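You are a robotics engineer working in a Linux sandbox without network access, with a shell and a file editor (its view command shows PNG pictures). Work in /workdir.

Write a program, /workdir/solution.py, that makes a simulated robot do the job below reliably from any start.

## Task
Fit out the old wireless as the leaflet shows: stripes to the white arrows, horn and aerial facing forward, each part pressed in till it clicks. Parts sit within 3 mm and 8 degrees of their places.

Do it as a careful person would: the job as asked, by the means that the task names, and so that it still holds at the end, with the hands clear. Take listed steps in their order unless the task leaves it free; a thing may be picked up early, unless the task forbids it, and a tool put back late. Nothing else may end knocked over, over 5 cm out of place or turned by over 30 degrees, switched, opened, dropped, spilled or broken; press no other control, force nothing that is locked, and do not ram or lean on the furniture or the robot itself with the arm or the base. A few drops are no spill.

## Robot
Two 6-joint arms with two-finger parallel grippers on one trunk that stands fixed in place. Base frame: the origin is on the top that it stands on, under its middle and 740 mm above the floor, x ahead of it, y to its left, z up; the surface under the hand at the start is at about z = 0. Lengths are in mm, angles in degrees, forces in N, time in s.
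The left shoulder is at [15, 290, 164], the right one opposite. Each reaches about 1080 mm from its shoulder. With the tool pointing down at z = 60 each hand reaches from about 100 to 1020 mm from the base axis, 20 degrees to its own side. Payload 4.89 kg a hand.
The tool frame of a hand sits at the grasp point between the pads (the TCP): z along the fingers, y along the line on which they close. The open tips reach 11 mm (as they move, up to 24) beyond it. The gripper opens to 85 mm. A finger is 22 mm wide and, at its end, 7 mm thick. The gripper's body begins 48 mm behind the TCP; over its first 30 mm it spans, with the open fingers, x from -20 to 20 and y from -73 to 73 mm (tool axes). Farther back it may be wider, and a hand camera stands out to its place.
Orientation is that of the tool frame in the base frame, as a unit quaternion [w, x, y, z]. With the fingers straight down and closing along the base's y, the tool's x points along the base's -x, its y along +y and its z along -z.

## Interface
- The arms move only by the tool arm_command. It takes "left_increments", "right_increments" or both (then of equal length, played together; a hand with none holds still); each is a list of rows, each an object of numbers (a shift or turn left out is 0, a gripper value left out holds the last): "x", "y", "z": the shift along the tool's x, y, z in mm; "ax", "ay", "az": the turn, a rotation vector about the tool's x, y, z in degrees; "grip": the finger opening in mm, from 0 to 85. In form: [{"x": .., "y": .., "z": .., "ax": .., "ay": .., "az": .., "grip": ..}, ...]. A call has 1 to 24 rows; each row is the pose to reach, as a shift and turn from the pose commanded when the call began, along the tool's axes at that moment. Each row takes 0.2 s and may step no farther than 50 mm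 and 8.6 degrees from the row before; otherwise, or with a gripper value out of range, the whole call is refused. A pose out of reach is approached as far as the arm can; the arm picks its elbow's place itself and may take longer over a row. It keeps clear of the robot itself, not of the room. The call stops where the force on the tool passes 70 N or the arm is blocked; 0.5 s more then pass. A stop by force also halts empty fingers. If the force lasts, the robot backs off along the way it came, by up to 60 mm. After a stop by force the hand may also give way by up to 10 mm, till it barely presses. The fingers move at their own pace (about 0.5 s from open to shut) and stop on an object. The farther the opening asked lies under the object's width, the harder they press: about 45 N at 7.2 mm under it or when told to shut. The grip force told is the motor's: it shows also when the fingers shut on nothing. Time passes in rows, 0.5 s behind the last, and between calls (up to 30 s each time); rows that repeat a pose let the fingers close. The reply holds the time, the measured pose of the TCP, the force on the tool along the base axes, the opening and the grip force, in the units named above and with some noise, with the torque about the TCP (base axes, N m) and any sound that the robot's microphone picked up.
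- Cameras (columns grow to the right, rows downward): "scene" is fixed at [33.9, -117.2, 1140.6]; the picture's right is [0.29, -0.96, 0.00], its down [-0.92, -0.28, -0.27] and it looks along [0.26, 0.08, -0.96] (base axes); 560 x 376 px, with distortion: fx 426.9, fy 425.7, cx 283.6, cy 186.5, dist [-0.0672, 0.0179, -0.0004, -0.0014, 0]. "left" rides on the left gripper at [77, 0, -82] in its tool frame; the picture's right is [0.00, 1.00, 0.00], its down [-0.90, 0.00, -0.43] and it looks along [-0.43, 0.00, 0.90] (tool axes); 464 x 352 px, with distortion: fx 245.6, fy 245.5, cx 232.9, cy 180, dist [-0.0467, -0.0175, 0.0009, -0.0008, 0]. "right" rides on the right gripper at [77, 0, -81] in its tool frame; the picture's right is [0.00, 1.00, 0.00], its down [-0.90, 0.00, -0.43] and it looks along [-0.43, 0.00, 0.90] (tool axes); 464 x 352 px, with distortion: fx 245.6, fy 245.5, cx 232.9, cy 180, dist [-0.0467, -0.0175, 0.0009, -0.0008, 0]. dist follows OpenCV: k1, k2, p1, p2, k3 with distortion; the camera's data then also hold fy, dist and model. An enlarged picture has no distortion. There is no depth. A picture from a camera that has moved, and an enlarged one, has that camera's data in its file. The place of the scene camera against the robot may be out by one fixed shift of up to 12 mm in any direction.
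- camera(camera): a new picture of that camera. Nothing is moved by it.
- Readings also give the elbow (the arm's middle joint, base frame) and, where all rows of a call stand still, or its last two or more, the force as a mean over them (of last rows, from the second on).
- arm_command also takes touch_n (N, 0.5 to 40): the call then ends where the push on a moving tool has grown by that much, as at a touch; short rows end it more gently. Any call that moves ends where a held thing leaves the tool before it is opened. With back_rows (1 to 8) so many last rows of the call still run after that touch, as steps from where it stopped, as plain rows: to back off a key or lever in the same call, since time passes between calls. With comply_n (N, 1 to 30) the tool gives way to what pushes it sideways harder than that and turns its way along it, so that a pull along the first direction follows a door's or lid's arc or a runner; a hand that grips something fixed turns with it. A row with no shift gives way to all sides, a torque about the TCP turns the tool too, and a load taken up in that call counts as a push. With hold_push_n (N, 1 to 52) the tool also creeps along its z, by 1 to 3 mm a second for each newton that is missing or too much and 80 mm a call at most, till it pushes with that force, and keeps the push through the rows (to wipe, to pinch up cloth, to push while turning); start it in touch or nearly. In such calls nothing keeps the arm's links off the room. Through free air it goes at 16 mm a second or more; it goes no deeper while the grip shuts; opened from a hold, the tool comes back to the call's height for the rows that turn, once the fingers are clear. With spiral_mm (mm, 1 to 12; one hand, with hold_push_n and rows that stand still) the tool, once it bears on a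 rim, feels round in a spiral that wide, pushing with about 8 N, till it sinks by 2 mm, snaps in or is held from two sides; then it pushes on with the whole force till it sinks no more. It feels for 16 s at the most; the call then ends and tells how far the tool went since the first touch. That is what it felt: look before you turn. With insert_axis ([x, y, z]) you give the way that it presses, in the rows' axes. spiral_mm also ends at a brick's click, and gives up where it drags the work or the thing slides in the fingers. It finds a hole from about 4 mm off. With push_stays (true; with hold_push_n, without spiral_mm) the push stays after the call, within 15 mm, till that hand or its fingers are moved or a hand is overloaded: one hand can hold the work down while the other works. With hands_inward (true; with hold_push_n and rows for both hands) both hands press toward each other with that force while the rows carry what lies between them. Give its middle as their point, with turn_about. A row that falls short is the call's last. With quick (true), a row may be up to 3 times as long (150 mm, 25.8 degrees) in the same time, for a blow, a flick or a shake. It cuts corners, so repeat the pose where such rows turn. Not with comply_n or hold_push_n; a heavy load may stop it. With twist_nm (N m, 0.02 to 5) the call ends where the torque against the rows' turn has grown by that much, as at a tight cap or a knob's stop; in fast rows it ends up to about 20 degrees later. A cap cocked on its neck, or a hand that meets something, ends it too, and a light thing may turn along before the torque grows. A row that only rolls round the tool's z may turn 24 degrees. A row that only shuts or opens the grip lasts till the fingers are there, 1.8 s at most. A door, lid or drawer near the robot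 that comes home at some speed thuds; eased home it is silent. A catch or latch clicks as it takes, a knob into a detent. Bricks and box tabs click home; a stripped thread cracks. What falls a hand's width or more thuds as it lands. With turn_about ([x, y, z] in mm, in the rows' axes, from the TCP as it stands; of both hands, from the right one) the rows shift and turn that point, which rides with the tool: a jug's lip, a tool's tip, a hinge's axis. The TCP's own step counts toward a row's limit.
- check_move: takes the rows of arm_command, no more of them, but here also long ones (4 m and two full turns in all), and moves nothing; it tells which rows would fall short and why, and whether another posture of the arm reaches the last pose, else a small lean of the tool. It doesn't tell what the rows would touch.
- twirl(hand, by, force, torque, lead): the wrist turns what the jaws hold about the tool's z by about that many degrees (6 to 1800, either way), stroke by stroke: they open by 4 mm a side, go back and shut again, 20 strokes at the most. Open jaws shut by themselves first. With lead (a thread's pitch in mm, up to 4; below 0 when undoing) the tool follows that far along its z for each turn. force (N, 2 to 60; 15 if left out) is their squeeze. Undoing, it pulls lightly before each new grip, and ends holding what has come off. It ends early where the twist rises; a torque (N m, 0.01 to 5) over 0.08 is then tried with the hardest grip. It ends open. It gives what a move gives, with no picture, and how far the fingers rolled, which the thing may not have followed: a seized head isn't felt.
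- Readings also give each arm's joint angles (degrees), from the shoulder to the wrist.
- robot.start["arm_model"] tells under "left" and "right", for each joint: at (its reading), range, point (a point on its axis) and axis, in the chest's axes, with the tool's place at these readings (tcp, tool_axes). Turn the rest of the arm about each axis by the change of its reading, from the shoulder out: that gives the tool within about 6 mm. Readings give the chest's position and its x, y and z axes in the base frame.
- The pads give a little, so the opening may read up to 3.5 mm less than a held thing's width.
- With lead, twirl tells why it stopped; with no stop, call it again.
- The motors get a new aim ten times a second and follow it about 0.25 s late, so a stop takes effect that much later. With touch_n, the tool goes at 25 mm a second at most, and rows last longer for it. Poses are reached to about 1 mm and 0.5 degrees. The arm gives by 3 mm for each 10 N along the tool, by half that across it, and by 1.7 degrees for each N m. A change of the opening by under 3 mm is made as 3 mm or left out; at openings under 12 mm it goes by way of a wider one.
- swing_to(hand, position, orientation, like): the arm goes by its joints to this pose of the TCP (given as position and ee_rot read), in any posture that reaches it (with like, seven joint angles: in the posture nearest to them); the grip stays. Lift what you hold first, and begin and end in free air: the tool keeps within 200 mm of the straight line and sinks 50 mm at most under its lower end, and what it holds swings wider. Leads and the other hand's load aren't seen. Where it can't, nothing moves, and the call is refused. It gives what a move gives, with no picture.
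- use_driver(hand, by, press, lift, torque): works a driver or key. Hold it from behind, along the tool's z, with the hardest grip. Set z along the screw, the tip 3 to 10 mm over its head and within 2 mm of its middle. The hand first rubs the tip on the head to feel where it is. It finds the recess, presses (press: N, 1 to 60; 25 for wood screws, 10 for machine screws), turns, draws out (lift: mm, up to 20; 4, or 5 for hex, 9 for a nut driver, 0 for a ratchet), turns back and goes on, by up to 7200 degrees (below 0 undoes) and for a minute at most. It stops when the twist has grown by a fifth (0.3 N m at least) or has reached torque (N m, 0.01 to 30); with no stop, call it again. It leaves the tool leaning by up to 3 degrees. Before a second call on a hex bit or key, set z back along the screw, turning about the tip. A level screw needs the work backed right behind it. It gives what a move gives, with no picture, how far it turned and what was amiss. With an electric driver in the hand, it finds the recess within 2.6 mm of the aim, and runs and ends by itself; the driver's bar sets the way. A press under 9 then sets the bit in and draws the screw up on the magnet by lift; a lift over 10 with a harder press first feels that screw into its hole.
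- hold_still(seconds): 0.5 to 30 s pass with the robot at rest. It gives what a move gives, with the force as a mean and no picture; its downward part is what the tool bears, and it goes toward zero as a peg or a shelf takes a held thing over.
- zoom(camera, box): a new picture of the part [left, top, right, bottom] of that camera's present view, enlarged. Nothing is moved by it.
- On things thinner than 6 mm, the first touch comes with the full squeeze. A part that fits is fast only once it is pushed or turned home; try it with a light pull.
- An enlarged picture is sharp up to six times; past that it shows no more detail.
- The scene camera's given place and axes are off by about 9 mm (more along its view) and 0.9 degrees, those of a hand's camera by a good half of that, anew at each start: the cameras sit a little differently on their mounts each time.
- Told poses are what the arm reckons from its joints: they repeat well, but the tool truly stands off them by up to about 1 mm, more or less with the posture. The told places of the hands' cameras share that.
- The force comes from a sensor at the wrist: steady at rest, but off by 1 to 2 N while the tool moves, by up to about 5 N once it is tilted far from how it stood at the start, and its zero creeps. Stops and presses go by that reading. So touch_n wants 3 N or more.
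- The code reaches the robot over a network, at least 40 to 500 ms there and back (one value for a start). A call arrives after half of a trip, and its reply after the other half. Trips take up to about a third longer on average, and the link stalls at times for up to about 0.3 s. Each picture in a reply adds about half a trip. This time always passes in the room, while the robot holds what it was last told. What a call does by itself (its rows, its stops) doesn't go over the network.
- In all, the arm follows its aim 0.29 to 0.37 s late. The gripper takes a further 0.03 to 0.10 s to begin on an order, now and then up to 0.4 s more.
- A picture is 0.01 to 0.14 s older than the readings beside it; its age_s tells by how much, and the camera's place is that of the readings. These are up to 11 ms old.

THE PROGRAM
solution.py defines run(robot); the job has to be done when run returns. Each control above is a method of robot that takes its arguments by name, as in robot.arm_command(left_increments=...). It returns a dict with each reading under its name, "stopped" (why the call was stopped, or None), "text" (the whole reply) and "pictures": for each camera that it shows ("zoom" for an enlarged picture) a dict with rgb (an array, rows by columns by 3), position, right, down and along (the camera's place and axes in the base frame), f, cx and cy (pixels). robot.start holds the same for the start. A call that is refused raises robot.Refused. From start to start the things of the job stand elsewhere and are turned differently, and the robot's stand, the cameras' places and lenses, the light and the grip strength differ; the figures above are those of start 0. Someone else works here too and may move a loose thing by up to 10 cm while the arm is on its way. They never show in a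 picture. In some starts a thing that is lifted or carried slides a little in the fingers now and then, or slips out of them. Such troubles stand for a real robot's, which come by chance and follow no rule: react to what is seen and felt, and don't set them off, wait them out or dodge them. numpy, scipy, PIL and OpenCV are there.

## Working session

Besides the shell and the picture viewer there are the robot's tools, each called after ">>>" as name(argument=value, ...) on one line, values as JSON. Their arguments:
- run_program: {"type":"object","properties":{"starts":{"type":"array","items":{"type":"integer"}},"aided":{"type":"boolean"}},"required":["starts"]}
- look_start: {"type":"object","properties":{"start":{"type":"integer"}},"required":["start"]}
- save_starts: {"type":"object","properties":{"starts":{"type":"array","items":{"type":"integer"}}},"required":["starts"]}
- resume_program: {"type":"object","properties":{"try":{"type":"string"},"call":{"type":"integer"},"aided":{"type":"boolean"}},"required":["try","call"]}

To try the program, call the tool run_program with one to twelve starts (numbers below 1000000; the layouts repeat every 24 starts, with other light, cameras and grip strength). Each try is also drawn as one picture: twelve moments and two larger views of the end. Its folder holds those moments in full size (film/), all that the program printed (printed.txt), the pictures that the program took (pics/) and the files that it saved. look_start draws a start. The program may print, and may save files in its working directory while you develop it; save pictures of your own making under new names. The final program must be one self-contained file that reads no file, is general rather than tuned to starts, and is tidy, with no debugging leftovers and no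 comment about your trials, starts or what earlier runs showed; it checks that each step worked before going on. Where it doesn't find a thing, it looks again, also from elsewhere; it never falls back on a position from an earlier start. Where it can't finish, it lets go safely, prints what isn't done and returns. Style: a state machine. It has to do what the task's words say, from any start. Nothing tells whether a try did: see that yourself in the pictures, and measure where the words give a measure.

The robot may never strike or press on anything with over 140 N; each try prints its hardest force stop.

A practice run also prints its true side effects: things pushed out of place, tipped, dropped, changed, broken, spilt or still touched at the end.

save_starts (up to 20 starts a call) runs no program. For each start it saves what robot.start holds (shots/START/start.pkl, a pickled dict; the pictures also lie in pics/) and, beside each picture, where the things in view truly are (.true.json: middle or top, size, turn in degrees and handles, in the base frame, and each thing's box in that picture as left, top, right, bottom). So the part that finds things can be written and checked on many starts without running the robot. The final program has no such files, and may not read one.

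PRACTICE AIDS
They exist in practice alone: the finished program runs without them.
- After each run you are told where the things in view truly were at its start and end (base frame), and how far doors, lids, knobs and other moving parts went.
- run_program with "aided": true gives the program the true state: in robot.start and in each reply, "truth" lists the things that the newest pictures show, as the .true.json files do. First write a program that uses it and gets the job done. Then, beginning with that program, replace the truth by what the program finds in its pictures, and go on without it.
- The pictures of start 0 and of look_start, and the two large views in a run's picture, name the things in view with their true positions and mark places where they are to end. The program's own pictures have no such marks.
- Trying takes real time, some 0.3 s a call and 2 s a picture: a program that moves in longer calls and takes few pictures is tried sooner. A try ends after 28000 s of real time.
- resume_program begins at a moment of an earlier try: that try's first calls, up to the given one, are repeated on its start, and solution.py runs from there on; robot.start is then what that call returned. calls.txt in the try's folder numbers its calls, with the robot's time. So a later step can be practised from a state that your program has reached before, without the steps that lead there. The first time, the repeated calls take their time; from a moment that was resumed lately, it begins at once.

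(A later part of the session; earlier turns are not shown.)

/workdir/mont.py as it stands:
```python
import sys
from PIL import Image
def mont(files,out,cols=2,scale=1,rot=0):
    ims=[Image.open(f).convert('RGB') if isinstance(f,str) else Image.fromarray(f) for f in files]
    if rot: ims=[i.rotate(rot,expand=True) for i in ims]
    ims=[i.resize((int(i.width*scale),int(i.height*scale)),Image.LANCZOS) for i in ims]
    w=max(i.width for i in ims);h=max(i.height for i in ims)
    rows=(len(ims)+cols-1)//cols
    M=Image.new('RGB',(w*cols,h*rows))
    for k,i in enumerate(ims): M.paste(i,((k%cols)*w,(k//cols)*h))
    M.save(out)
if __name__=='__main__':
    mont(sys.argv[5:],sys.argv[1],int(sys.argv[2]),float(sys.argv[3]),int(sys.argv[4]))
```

View /workdir/v/a.png

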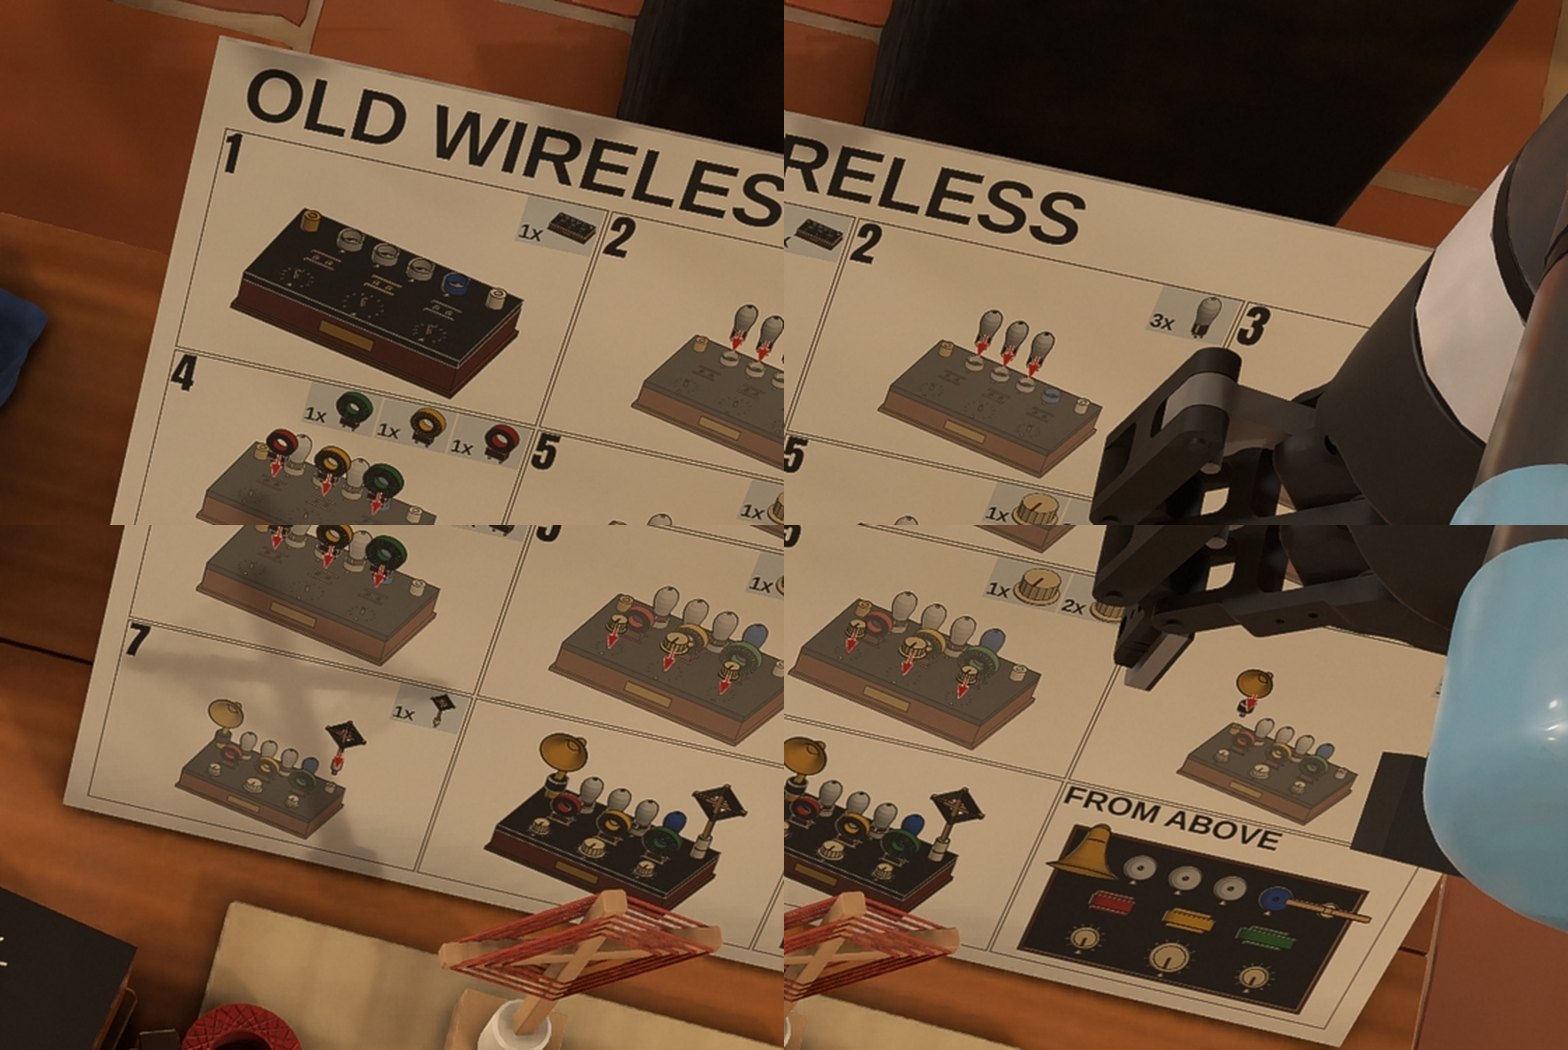

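View /workdir/v/b.png

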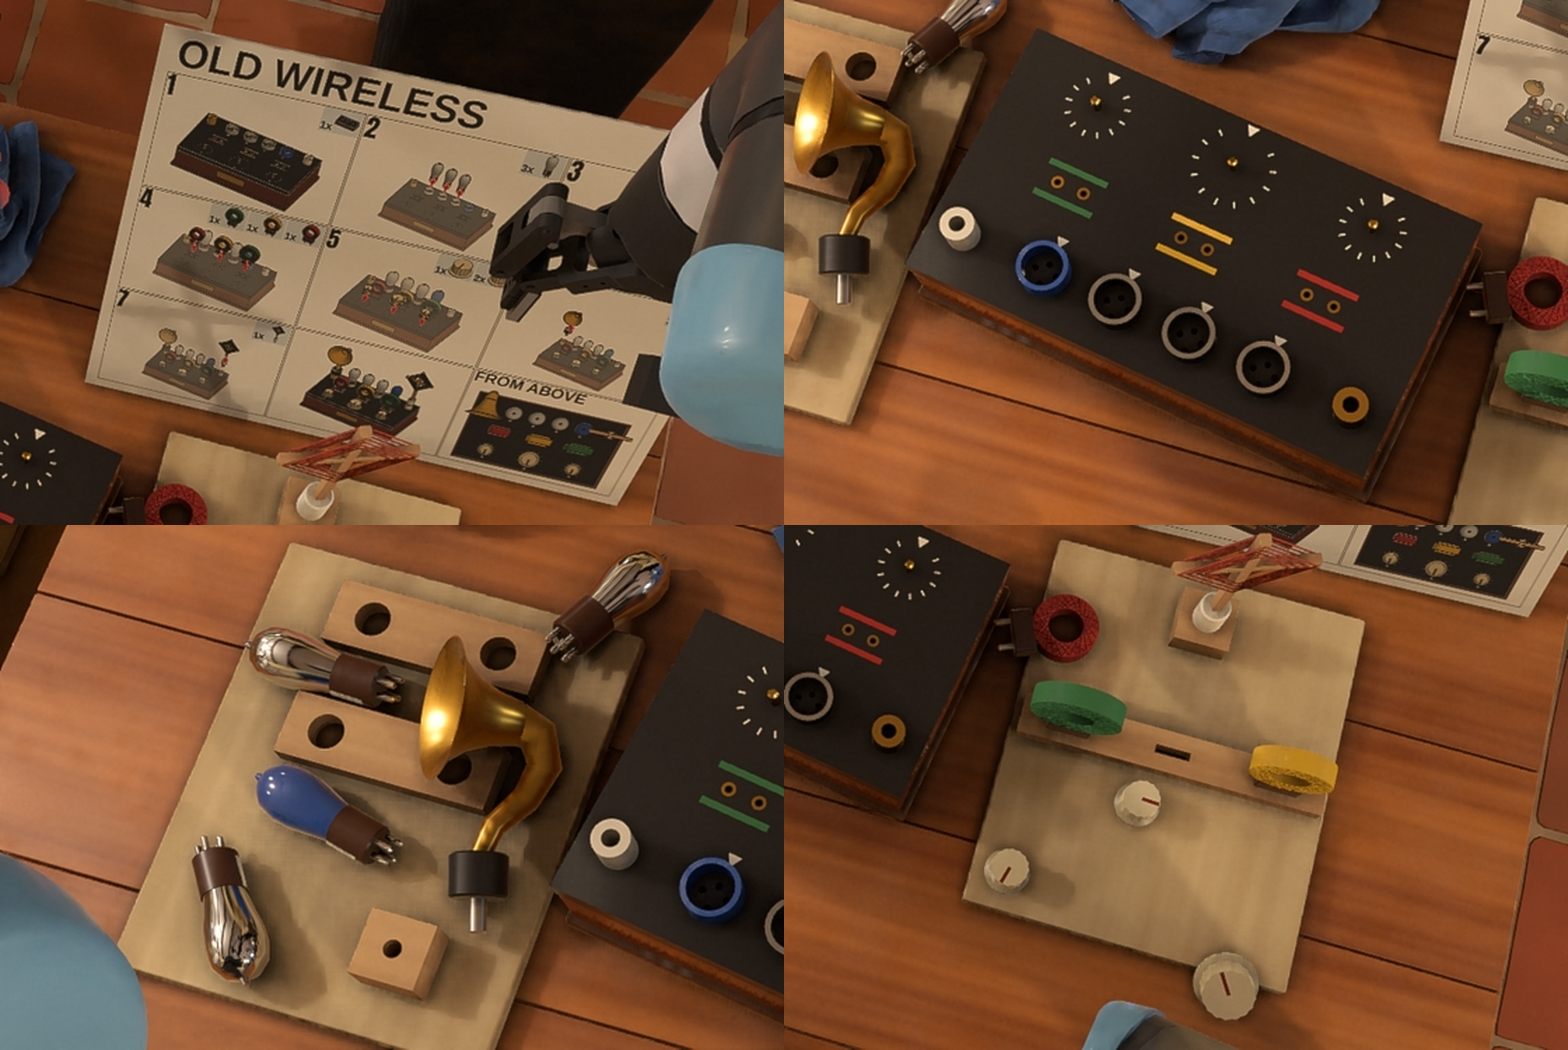

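View /workdir/v/c.png

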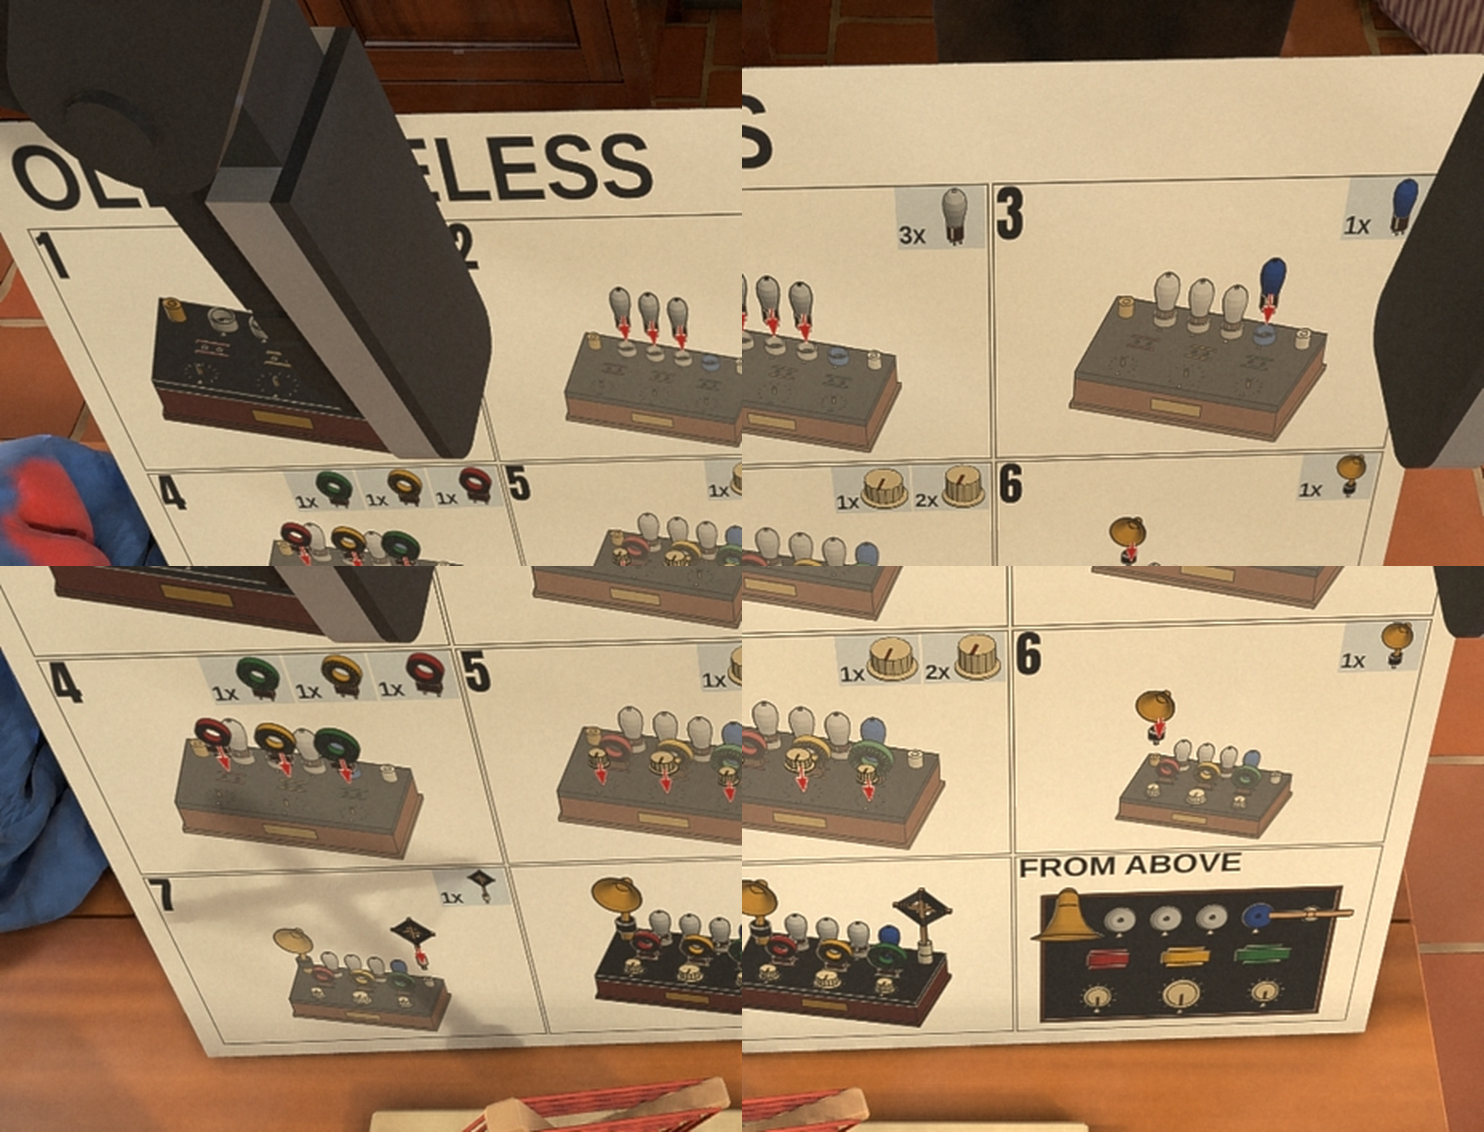

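```bash
cd /workdir; python3 - <<'E'
import pickle,json
from mont import mont
ims=[]
for s in range(12):
    d=pickle.load(open(f'shots/{s}/start.pkl','rb'))
    ims.append(d['pictures']['scene']['rgb'])
    print('---',s,d['left_position'],d['right_position'],d['left_ee_rot'],d['right_ee_rot'],d['chest position'],d['pictures']['scene']['position'],d['pictures']['scene']['f'])
    t=json.load(open(f'shots/{s}/pics/000_scene.true.json'))
    for x in t['things']:
        print('  ',x['name'],x['centre'],x.get('size'),x.get('yaw'),x.get('tilt'))
mont(ims[:6],'v/a.png',2,1.5);mont(ims[6:],'v/b.png',2,1.5)
E
```

```text
--- 0 [550.0, 108.5, 310.0] [453.2, -330.1, 379.6] [0.001, 0.0, 1.0, 0.0] [0.0, -0.001, 1.0, 0.001] [0.0, -0.1, 163.9] [  33.9 -117.2 1140.6] 426.9
   wireless set [353.0, 71.0, 47.0] [336.0, 194.0, 94.0] 81.0 0
   radio valve [478.0, 288.0, 22.0] [35.0, 35.0, 95.0] 59.0 102
   radio valve [388.0, 437.0, 27.0] [35.0, 35.0, 95.0] -26.0 86
   radio valve [232.0, 433.0, 27.0] [35.0, 35.0, 95.0] 101.0 86
   output valve [302.0, 401.0, 27.0] [35.0, 35.0, 95.0] -39.0 86
   plug-in coil [395.0, -142.0, 20.0] [48.0, 16.0, 73.0] 22.0 91
   plug-in coil [330.0, -325.0, 55.0] [56.0, 16.0, 81.0] -90.0 0
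   plug-in coil [330.0, -175.0, 58.0] [64.0, 16.0, 89.0] -90.0 0
   small knob [290.0, -236.0, 23.0] [32.0, 32.0, 22.0] -3.0 0
   large tuning knob [181.0, -324.0, 20.0] [44.0, 44.0, 22.0] 120.0 28
   small knob [218.0, -160.0, 23.0] [32.0, 32.0, 22.0] -106.0 0
   loudspeaker horn [345.0, 306.0, 34.0] [84.0, 78.0, 170.0] -89.0 79
   frame aerial [430.0, -250.0, 110.0] [96.0, 22.0, 188.0] -70.0 0
   blue t-shirt [602.0, 96.0, 32.0] None None None
   leaflet [596.0, -266.0, 133.0] [420.0, 193.0, 265.0] -88.0 0
   coil board [330.0, -250.0, 18.0] [230.0, 280.0, 36.0] -90.0 0
--- 1 [560.2, -27.9, 316.1] [499.7, -629.0, 310.4] [0.0, 0.001, 1.0, 0.0] [0.001, 0.0, 1.0, -0.001] [0.2, 0.2, 163.9] [ -135.3 -1193.5   939.5] 472.1
   wireless set [329.0, -40.0, 47.0] [336.0, 194.0, 94.0] -92.0 0
   radio valve [430.0, 240.0, 63.0] [35.0, 35.0, 95.0] -65.0 0
   output valve [244.0, 326.0, 27.0] [35.0, 35.0, 95.0] 158.0 86
   plug-in coil [251.0, -370.0, 20.0] [48.0, 16.0, 73.0] -25.0 91
   plug-in coil [317.0, -431.0, 55.0] [56.0, 16.0, 81.0] -93.0 0
   plug-in coil [323.0, -281.0, 58.0] [64.0, 16.0, 89.0] -93.0 0
   small knob [234.0, -277.0, 23.0] [32.0, 32.0, 22.0] -123.0 0
   large tuning knob [181.0, -354.0, 23.0] [44.0, 44.0, 22.0] 96.0 0
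   small knob [409.0, -274.0, 23.0] [32.0, 32.0, 22.0] 162.0 0
   loudspeaker horn [180.0, 234.0, 50.0] [84.0, 78.0, 170.0] -153.0 101
   frame aerial [420.0, -361.0, 110.0] [96.0, 22.0, 188.0] -73.0 0
   blue t-shirt [602.0, -5.0, 32.0] None None None
   leaflet [596.0, -367.0, 133.0] [420.0, 193.0, 265.0] -91.0 0
   coil board [320.0, -356.0, 18.0] [230.0, 280.0, 36.0] -93.0 0
--- 2 [545.3, 132.4, 303.0] [477.5, -294.6, 384.2] [0.0, 0.0, 1.0, 0.0] [0.0, 0.0, 1.0, 0.0] [-0.0, 0.1, 163.9] [ -19.6 -136.6 1128.1] 472.1
   wireless set [318.0, 63.0, 47.0] [336.0, 194.0, 94.0] -89.0 0
   radio valve [296.0, 455.0, 27.0] [35.0, 35.0, 95.0] -163.0 86
   radio valve [402.0, 451.0, 27.0] [35.0, 35.0, 95.0] -29.0 86
   radio valve [506.0, 322.0, 21.0] [35.0, 35.0, 95.0] -46.0 99
   output valve [503.0, 445.0, 16.0] [35.0, 35.0, 95.0] 1.0 86
   plug-in coil [330.0, -250.0, 51.0] [48.0, 16.0, 73.0] -90.0 0
   plug-in coil [330.0, -325.0, 55.0] [56.0, 16.0, 81.0] -90.0 0
   plug-in coil [330.0, -175.0, 58.0] [64.0, 16.0, 89.0] -90.0 0
   small knob [389.0, -147.0, 23.0] [32.0, 32.0, 22.0] -155.0 0
   large tuning knob [180.0, -279.0, 19.0] [44.0, 44.0, 22.0] 158.0 27
   small knob [201.0, -185.0, 23.0] [32.0, 32.0, 22.0] 34.0 0
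   loudspeaker horn [275.0, 370.0, 51.0] [84.0, 78.0, 170.0] -160.0 96
   frame aerial [430.0, -250.0, 110.0] [96.0, 22.0, 188.0] -70.0 0
   blue t-shirt [602.0, 96.0, 32.0] None None None
   leaflet [590.0, -266.0, 133.0] [420.0, 193.0, 265.0] -89.0 0
   coil board [330.0, -250.0, 18.0] [230.0, 280.0, 36.0] -90.0 0
--- 3 [535.4, 169.5, 383.9] [440.0, -348.6, 373.2] [0.001, -0.001, 1.0, 0.001] [0.001, 0.0, 1.0, 0.0] [0.1, 0.0, 163.9] [  29.9 -178.6 1103.5] 341.8
   wireless set [297.0, 58.0, 47.0] [336.0, 194.0, 94.0] 10.0 0
   radio valve [419.0, 253.0, 23.0] [35.0, 35.0, 95.0] 144.0 103
   radio valve [332.0, 317.0, 28.0] [35.0, 35.0, 95.0] -10.0 86
   radio valve [445.0, 416.0, 63.0] [35.0, 35.0, 95.0] -82.0 0
   output valve [260.0, 461.0, 27.0] [35.0, 35.0, 95.0] -146.0 86
   plug-in coil [288.0, -215.0, 20.0] [48.0, 16.0, 73.0] 170.0 91
   plug-in coil [315.0, -332.0, 55.0] [56.0, 16.0, 81.0] -99.0 0
   plug-in coil [338.0, -184.0, 58.0] [64.0, 16.0, 89.0] -99.0 0
   small knob [208.0, -215.0, 23.0] [32.0, 32.0, 22.0] 175.0 0
   large tuning knob [267.0, -319.0, 23.0] [44.0, 44.0, 22.0] 88.0 0
   small knob [433.0, -147.0, 18.0] [32.0, 32.0, 22.0] 6.0 35
   loudspeaker horn [198.0, 329.0, 51.0] [84.0, 78.0, 170.0] -146.0 103
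   frame aerial [425.0, -273.0, 110.0] [96.0, 22.0, 188.0] -79.0 0
   leaflet [600.0, -265.0, 133.0] [420.0, 193.0, 265.0] -90.0 0
   blue t-shirt [602.0, 96.0, 32.0] None None None
   coil board [326.0, -258.0, 18.0] [230.0, 280.0, 36.0] -99.0 0
--- 4 [541.5, 146.8, 321.2] [534.9, -400.2, 289.2] [0.0, 0.0, 1.0, 0.0] [0.0, -0.001, 1.0, 0.0] [0.0, -0.0, 164.1] [  81.5 -284.4 1078.1] 437.4
   wireless set [268.0, 85.0, 47.0] [336.0, 194.0, 94.0] 166.0 0
   radio valve [575.0, 338.0, 16.0] [35.0, 35.0, 95.0] -47.0 86
   radio valve [228.0, 446.0, 27.0] [35.0, 35.0, 95.0] 168.0 86
   radio valve [300.0, 425.0, 27.0] [35.0, 35.0, 95.0] -53.0 86
   output valve [446.0, 462.0, 27.0] [35.0, 35.0, 95.0] 57.0 85
   plug-in coil [445.0, -128.0, 20.0] [48.0, 16.0, 73.0] 79.0 91
   plug-in coil [337.0, -316.0, 55.0] [56.0, 16.0, 81.0] -90.0 0
   plug-in coil [336.0, -166.0, 58.0] [64.0, 16.0, 89.0] -90.0 0
   small knob [388.0, -104.0, 11.0] [32.0, 32.0, 22.0] -39.0 0
   large tuning knob [188.0, -326.0, 20.0] [44.0, 44.0, 22.0] -80.0 27
   small knob [263.0, -292.0, 23.0] [32.0, 32.0, 22.0] -66.0 0
   loudspeaker horn [188.0, 342.0, 51.0] [84.0, 78.0, 170.0] -164.0 100
   frame aerial [436.0, -240.0, 110.0] [96.0, 22.0, 188.0] -70.0 0
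   leaflet [600.0, -265.0, 133.0] [420.0, 193.0, 265.0] -90.0 0
   blue t-shirt [602.0, 96.0, 32.0] None None None
   coil board [336.0, -241.0, 18.0] [230.0, 280.0, 36.0] -90.0 0
--- 5 [382.9, -65.7, 323.3] [457.3, -624.0, 381.0] [0.0, 0.0, 1.0, 0.0] [0.001, 0.001, 1.0, -0.001] [0.1, 0.0, 164.1] [   4.3  146.5 1135. ] 317.9
   wireless set [293.0, -42.0, 47.0] [336.0, 194.0, 94.0] 90.0 0
   radio valve [319.0, 270.0, 60.0] [35.0, 35.0, 95.0] 8.0 0
   radio valve [355.0, 363.0, 27.0] [35.0, 35.0, 95.0] 128.0 86
   radio valve [254.0, 339.0, 27.0] [35.0, 35.0, 95.0] 152.0 86
   output valve [325.0, 199.0, 27.0] [35.0, 35.0, 95.0] -149.0 86
   plug-in coil [279.0, -270.0, 20.0] [48.0, 16.0, 73.0] 77.0 91
   plug-in coil [325.0, -427.0, 55.0] [56.0, 16.0, 81.0] -93.0 0
   plug-in coil [332.0, -277.0, 58.0] [64.0, 16.0, 89.0] -93.0 0
   small knob [430.0, -253.0, 23.0] [32.0, 32.0, 22.0] -109.0 0
   large tuning knob [275.0, -432.0, 23.0] [44.0, 44.0, 22.0] 8.0 0
   small knob [265.0, -364.0, 23.0] [32.0, 32.0, 22.0] -83.0 0
   loudspeaker horn [182.0, 234.0, 46.0] [84.0, 78.0, 170.0] -177.0 92
   frame aerial [428.0, -357.0, 110.0] [96.0, 22.0, 188.0] -73.0 0
   blue t-shirt [602.0, -4.0, 32.0] None None None
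   leaflet [600.0, -365.0, 133.0] [420.0, 193.0, 265.0] -90.0 0
   coil board [328.0, -352.0, 18.0] [230.0, 280.0, 36.0] -93.0 0
--- 6 [545.5, 131.6, 327.6] [607.0, -464.1, 321.2] [0.0, 0.0, 1.0, 0.0] [0.0, 0.0, 1.0, 0.0] [0.0, -0.1, 163.8] [-29.7 950.4 438.6] 472.1
   wireless set [262.0, 64.0, 47.0] [336.0, 194.0, 94.0] -28.0 0
   radio valve [545.0, 244.0, 16.0] [35.0, 35.0, 95.0] -11.0 86
   radio valve [273.0, 427.0, 27.0] [35.0, 35.0, 95.0] -14.0 86
   radio valve [450.0, 464.0, 27.0] [35.0, 35.0, 95.0] 64.0 84
   output valve [313.0, 430.0, 27.0] [35.0, 35.0, 95.0] 165.0 86
   plug-in coil [254.0, -298.0, 20.0] [48.0, 16.0, 73.0] 150.0 91
   plug-in coil [332.0, -323.0, 55.0] [56.0, 16.0, 81.0] -91.0 0
   plug-in coil [334.0, -173.0, 58.0] [64.0, 16.0, 89.0] -91.0 0
   large tuning knob [197.0, -370.0, 20.0] [44.0, 44.0, 22.0] 115.0 29
   small knob [273.0, -173.0, 23.0] [32.0, 32.0, 22.0] -13.0 0
   loudspeaker horn [246.0, 357.0, 51.0] [84.0, 78.0, 170.0] -134.0 96
   frame aerial [433.0, -250.0, 110.0] [96.0, 22.0, 188.0] -71.0 0
   blue t-shirt [602.0, 96.0, 32.0] None None None
   leaflet [597.0, -252.0, 133.0] [420.0, 193.0, 265.0] -91.0 0
--- 7 [554.2, 86.3, 314.3] [607.6, -439.5, 358.5] [0.0, 0.0, 1.0, 0.0] [-0.001, 0.0, 1.0, 0.0] [0.0, -0.1, 163.9] [ 104.2 -910.1  578.9] 391.3
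   wireless set [266.0, 54.0, 47.0] [336.0, 194.0, 94.0] -176.0 0
   radio valve [513.0, 352.0, 16.0] [35.0, 35.0, 95.0] -1.0 86
   radio valve [217.0, 418.0, 27.0] [35.0, 35.0, 95.0] 124.0 86
   radio valve [436.0, 404.0, 63.0] [35.0, 35.0, 95.0] -81.0 0
   output valve [175.0, 332.0, 21.0] [35.0, 35.0, 95.0] -95.0 100
   plug-in coil [449.0, -168.0, 20.0] [48.0, 16.0, 73.0] 10.0 91
   plug-in coil [330.0, -325.0, 55.0] [56.0, 16.0, 81.0] -90.0 0
   plug-in coil [330.0, -175.0, 58.0] [64.0, 16.0, 89.0] -90.0 0
   small knob [200.0, -182.0, 23.0] [32.0, 32.0, 22.0] -171.0 0
   large tuning knob [180.0, -331.0, 19.0] [44.0, 44.0, 22.0] 107.0 27
   small knob [321.0, -95.0, 11.0] [32.0, 32.0, 22.0] -38.0 0
   loudspeaker horn [253.0, 310.0, 101.0] [84.0, 78.0, 170.0] -131.0 0
   frame aerial [430.0, -250.0, 110.0] [96.0, 22.0, 188.0] -70.0 0
   blue t-shirt [602.0, 96.0, 32.0] None None None
   leaflet [604.0, -250.0, 133.0] [420.0, 193.0, 265.0] -89.0 0
--- 8 [474.7, -4.6, 390.5] [456.3, -524.8, 388.7] [0.0, 0.0, 1.0, 0.0] [0.001, -0.002, 1.0, -0.001] [-0.0, 0.1, 164.0] [  56.9 -197.6 1111.2] 437.0
   wireless set [266.0, -10.0, 47.0] [336.0, 194.0, 94.0] -7.0 0
   radio valve [616.0, 188.0, 16.0] [35.0, 35.0, 95.0] -5.0 86
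   radio valve [399.0, 346.0, 28.0] [35.0, 35.0, 95.0] -119.0 86
   radio valve [284.0, 309.0, 27.0] [35.0, 35.0, 95.0] -21.0 86
   output valve [441.0, 240.0, 41.0] [35.0, 35.0, 95.0] 79.0 84
   plug-in coil [330.0, -350.0, 51.0] [48.0, 16.0, 73.0] -90.0 0
   plug-in coil [330.0, -425.0, 55.0] [56.0, 16.0, 81.0] -90.0 0
   plug-in coil [330.0, -275.0, 58.0] [64.0, 16.0, 89.0] -90.0 0
   small knob [242.0, -250.0, 23.0] [32.0, 32.0, 22.0] 48.0 0
   large tuning knob [195.0, -421.0, 23.0] [44.0, 44.0, 22.0] -163.0 0
   small knob [211.0, -345.0, 23.0] [32.0, 32.0, 22.0] 77.0 0
   loudspeaker horn [169.0, 281.0, 41.0] [84.0, 78.0, 170.0] 135.0 81
   frame aerial [430.0, -350.0, 110.0] [96.0, 22.0, 188.0] -70.0 0
   leaflet [600.0, -365.0, 133.0] [420.0, 193.0, 265.0] -90.0 0
   blue t-shirt [602.0, -4.0, 32.0] None None None
   coil board [330.0, -350.0, 18.0] [230.0, 280.0, 36.0] -90.0 0
--- 9 [543.2, 140.3, 347.3] [569.9, -347.8, 336.2] [0.001, 0.001, 1.0, 0.001] [0.001, 0.001, 1.0, 0.001] [0.0, 0.0, 163.9] [ -43.4  210.6 1071.8] 273.7
   wireless set [274.0, 57.0, 47.0] [336.0, 194.0, 94.0] -6.0 0
   radio valve [378.0, 378.0, 41.0] [35.0, 35.0, 95.0] -90.0 84
   radio valve [310.0, 451.0, 27.0] [35.0, 35.0, 95.0] -85.0 86
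   output valve [413.0, 437.0, 28.0] [35.0, 35.0, 95.0] -10.0 85
   plug-in coil [416.0, -149.0, 20.0] [48.0, 16.0, 73.0] -161.0 91
   plug-in coil [330.0, -325.0, 55.0] [56.0, 16.0, 81.0] -90.0 0
   plug-in coil [330.0, -175.0, 58.0] [64.0, 16.0, 89.0] -90.0 0
   small knob [207.0, -191.0, 23.0] [32.0, 32.0, 22.0] 174.0 0
   large tuning knob [270.0, -329.0, 23.0] [44.0, 44.0, 22.0] -64.0 0
   small knob [276.0, -226.0, 23.0] [32.0, 32.0, 22.0] 45.0 0
   frame aerial [430.0, -250.0, 110.0] [96.0, 22.0, 188.0] -70.0 0
   leaflet [592.0, -246.0, 133.0] [420.0, 193.0, 265.0] -89.0 0
   blue t-shirt [602.0, 95.0, 32.0] None None None
   coil board [330.0, -250.0, 18.0] [230.0, 280.0, 36.0] -90.0 0
--- 10 [471.9, 51.0, 392.0] [505.2, -370.7, 330.4] [0.0, 0.001, 1.0, 0.0] [0.0, 0.0, 1.0, 0.0] [0.0, 0.0, 164.0] [  75.3 -203.  1085.8] 446.7
   wireless set [324.0, 60.0, 47.0] [336.0, 194.0, 94.0] -93.0 0
   radio valve [397.0, 312.0, 28.0] [35.0, 35.0, 95.0] -29.0 86
   radio valve [388.0, 457.0, 28.0] [35.0, 35.0, 95.0] 147.0 86
   radio valve [296.0, 245.0, 16.0] [35.0, 35.0, 95.0] 87.0 86
   output valve [534.0, 283.0, 16.0] [35.0, 35.0, 95.0] 137.0 86
   plug-in coil [330.0, -250.0, 51.0] [48.0, 16.0, 73.0] -90.0 0
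   plug-in coil [330.0, -325.0, 55.0] [56.0, 16.0, 81.0] -90.0 0
   plug-in coil [330.0, -175.0, 58.0] [64.0, 16.0, 89.0] -90.0 0
   small knob [217.0, -164.0, 23.0] [32.0, 32.0, 22.0] 63.0 0
   large tuning knob [262.0, -374.0, 20.0] [44.0, 44.0, 22.0] -11.0 27
   small knob [277.0, -262.0, 23.0] [32.0, 32.0, 22.0] -51.0 0
   loudspeaker horn [258.0, 448.0, 51.0] [84.0, 78.0, 170.0] 169.0 96
   frame aerial [430.0, -250.0, 110.0] [96.0, 22.0, 188.0] -70.0 0
   leaflet [598.0, -223.0, 133.0] [420.0, 193.0, 265.0] -91.0 0
   coil board [330.0, -250.0, 18.0] [230.0, 280.0, 36.0] -90.0 0
   blue t-shirt [602.0, 96.0, 32.0] None None None
--- 11 [560.9, -11.5, 315.6] [442.5, -416.1, 292.8] [0.0, 0.0, 1.0, 0.0] [0.0, 0.0, 1.0, 0.0] [0.0, -0.1, 163.9] [ -30.9 -174.8 1127.1] 472.1
   wireless set [283.0, 20.0, 47.0] [336.0, 194.0, 94.0] 3.0 0
   radio valve [499.0, 348.0, 15.0] [35.0, 35.0, 95.0] -15.0 86
   radio valve [355.0, 370.0, 63.0] [35.0, 35.0, 95.0] -110.0 0
   radio valve [295.0, 299.0, 27.0] [35.0, 35.0, 95.0] 123.0 86
   output valve [536.0, 218.0, 16.0] [35.0, 35.0, 95.0] 150.0 86
   plug-in coil [278.0, -359.0, 20.0] [48.0, 16.0, 73.0] -50.0 91
   plug-in coil [330.0, -375.0, 55.0] [56.0, 16.0, 81.0] -90.0 0
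   plug-in coil [330.0, -225.0, 58.0] [64.0, 16.0, 89.0] -90.0 0
   small knob [273.0, -198.0, 23.0] [32.0, 32.0, 22.0] 46.0 0
   large tuning knob [197.0, -362.0, 23.0] [44.0, 44.0, 22.0] 157.0 0
   small knob [240.0, -300.0, 23.0] [32.0, 32.0, 22.0] -90.0 0
   loudspeaker horn [236.0, 381.0, 51.0] [84.0, 78.0, 170.0] 8.0 96
   frame aerial [430.0, -300.0, 110.0] [96.0, 22.0, 188.0] -70.0 0
   leaflet [605.0, -333.0, 133.0] [420.0, 193.0, 265.0] -90.0 0
   blue t-shirt [602.0, 46.0, 32.0] None None None
   coil board [330.0, -300.0, 18.0] [230.0, 280.0, 36.0] -90.0 0
```

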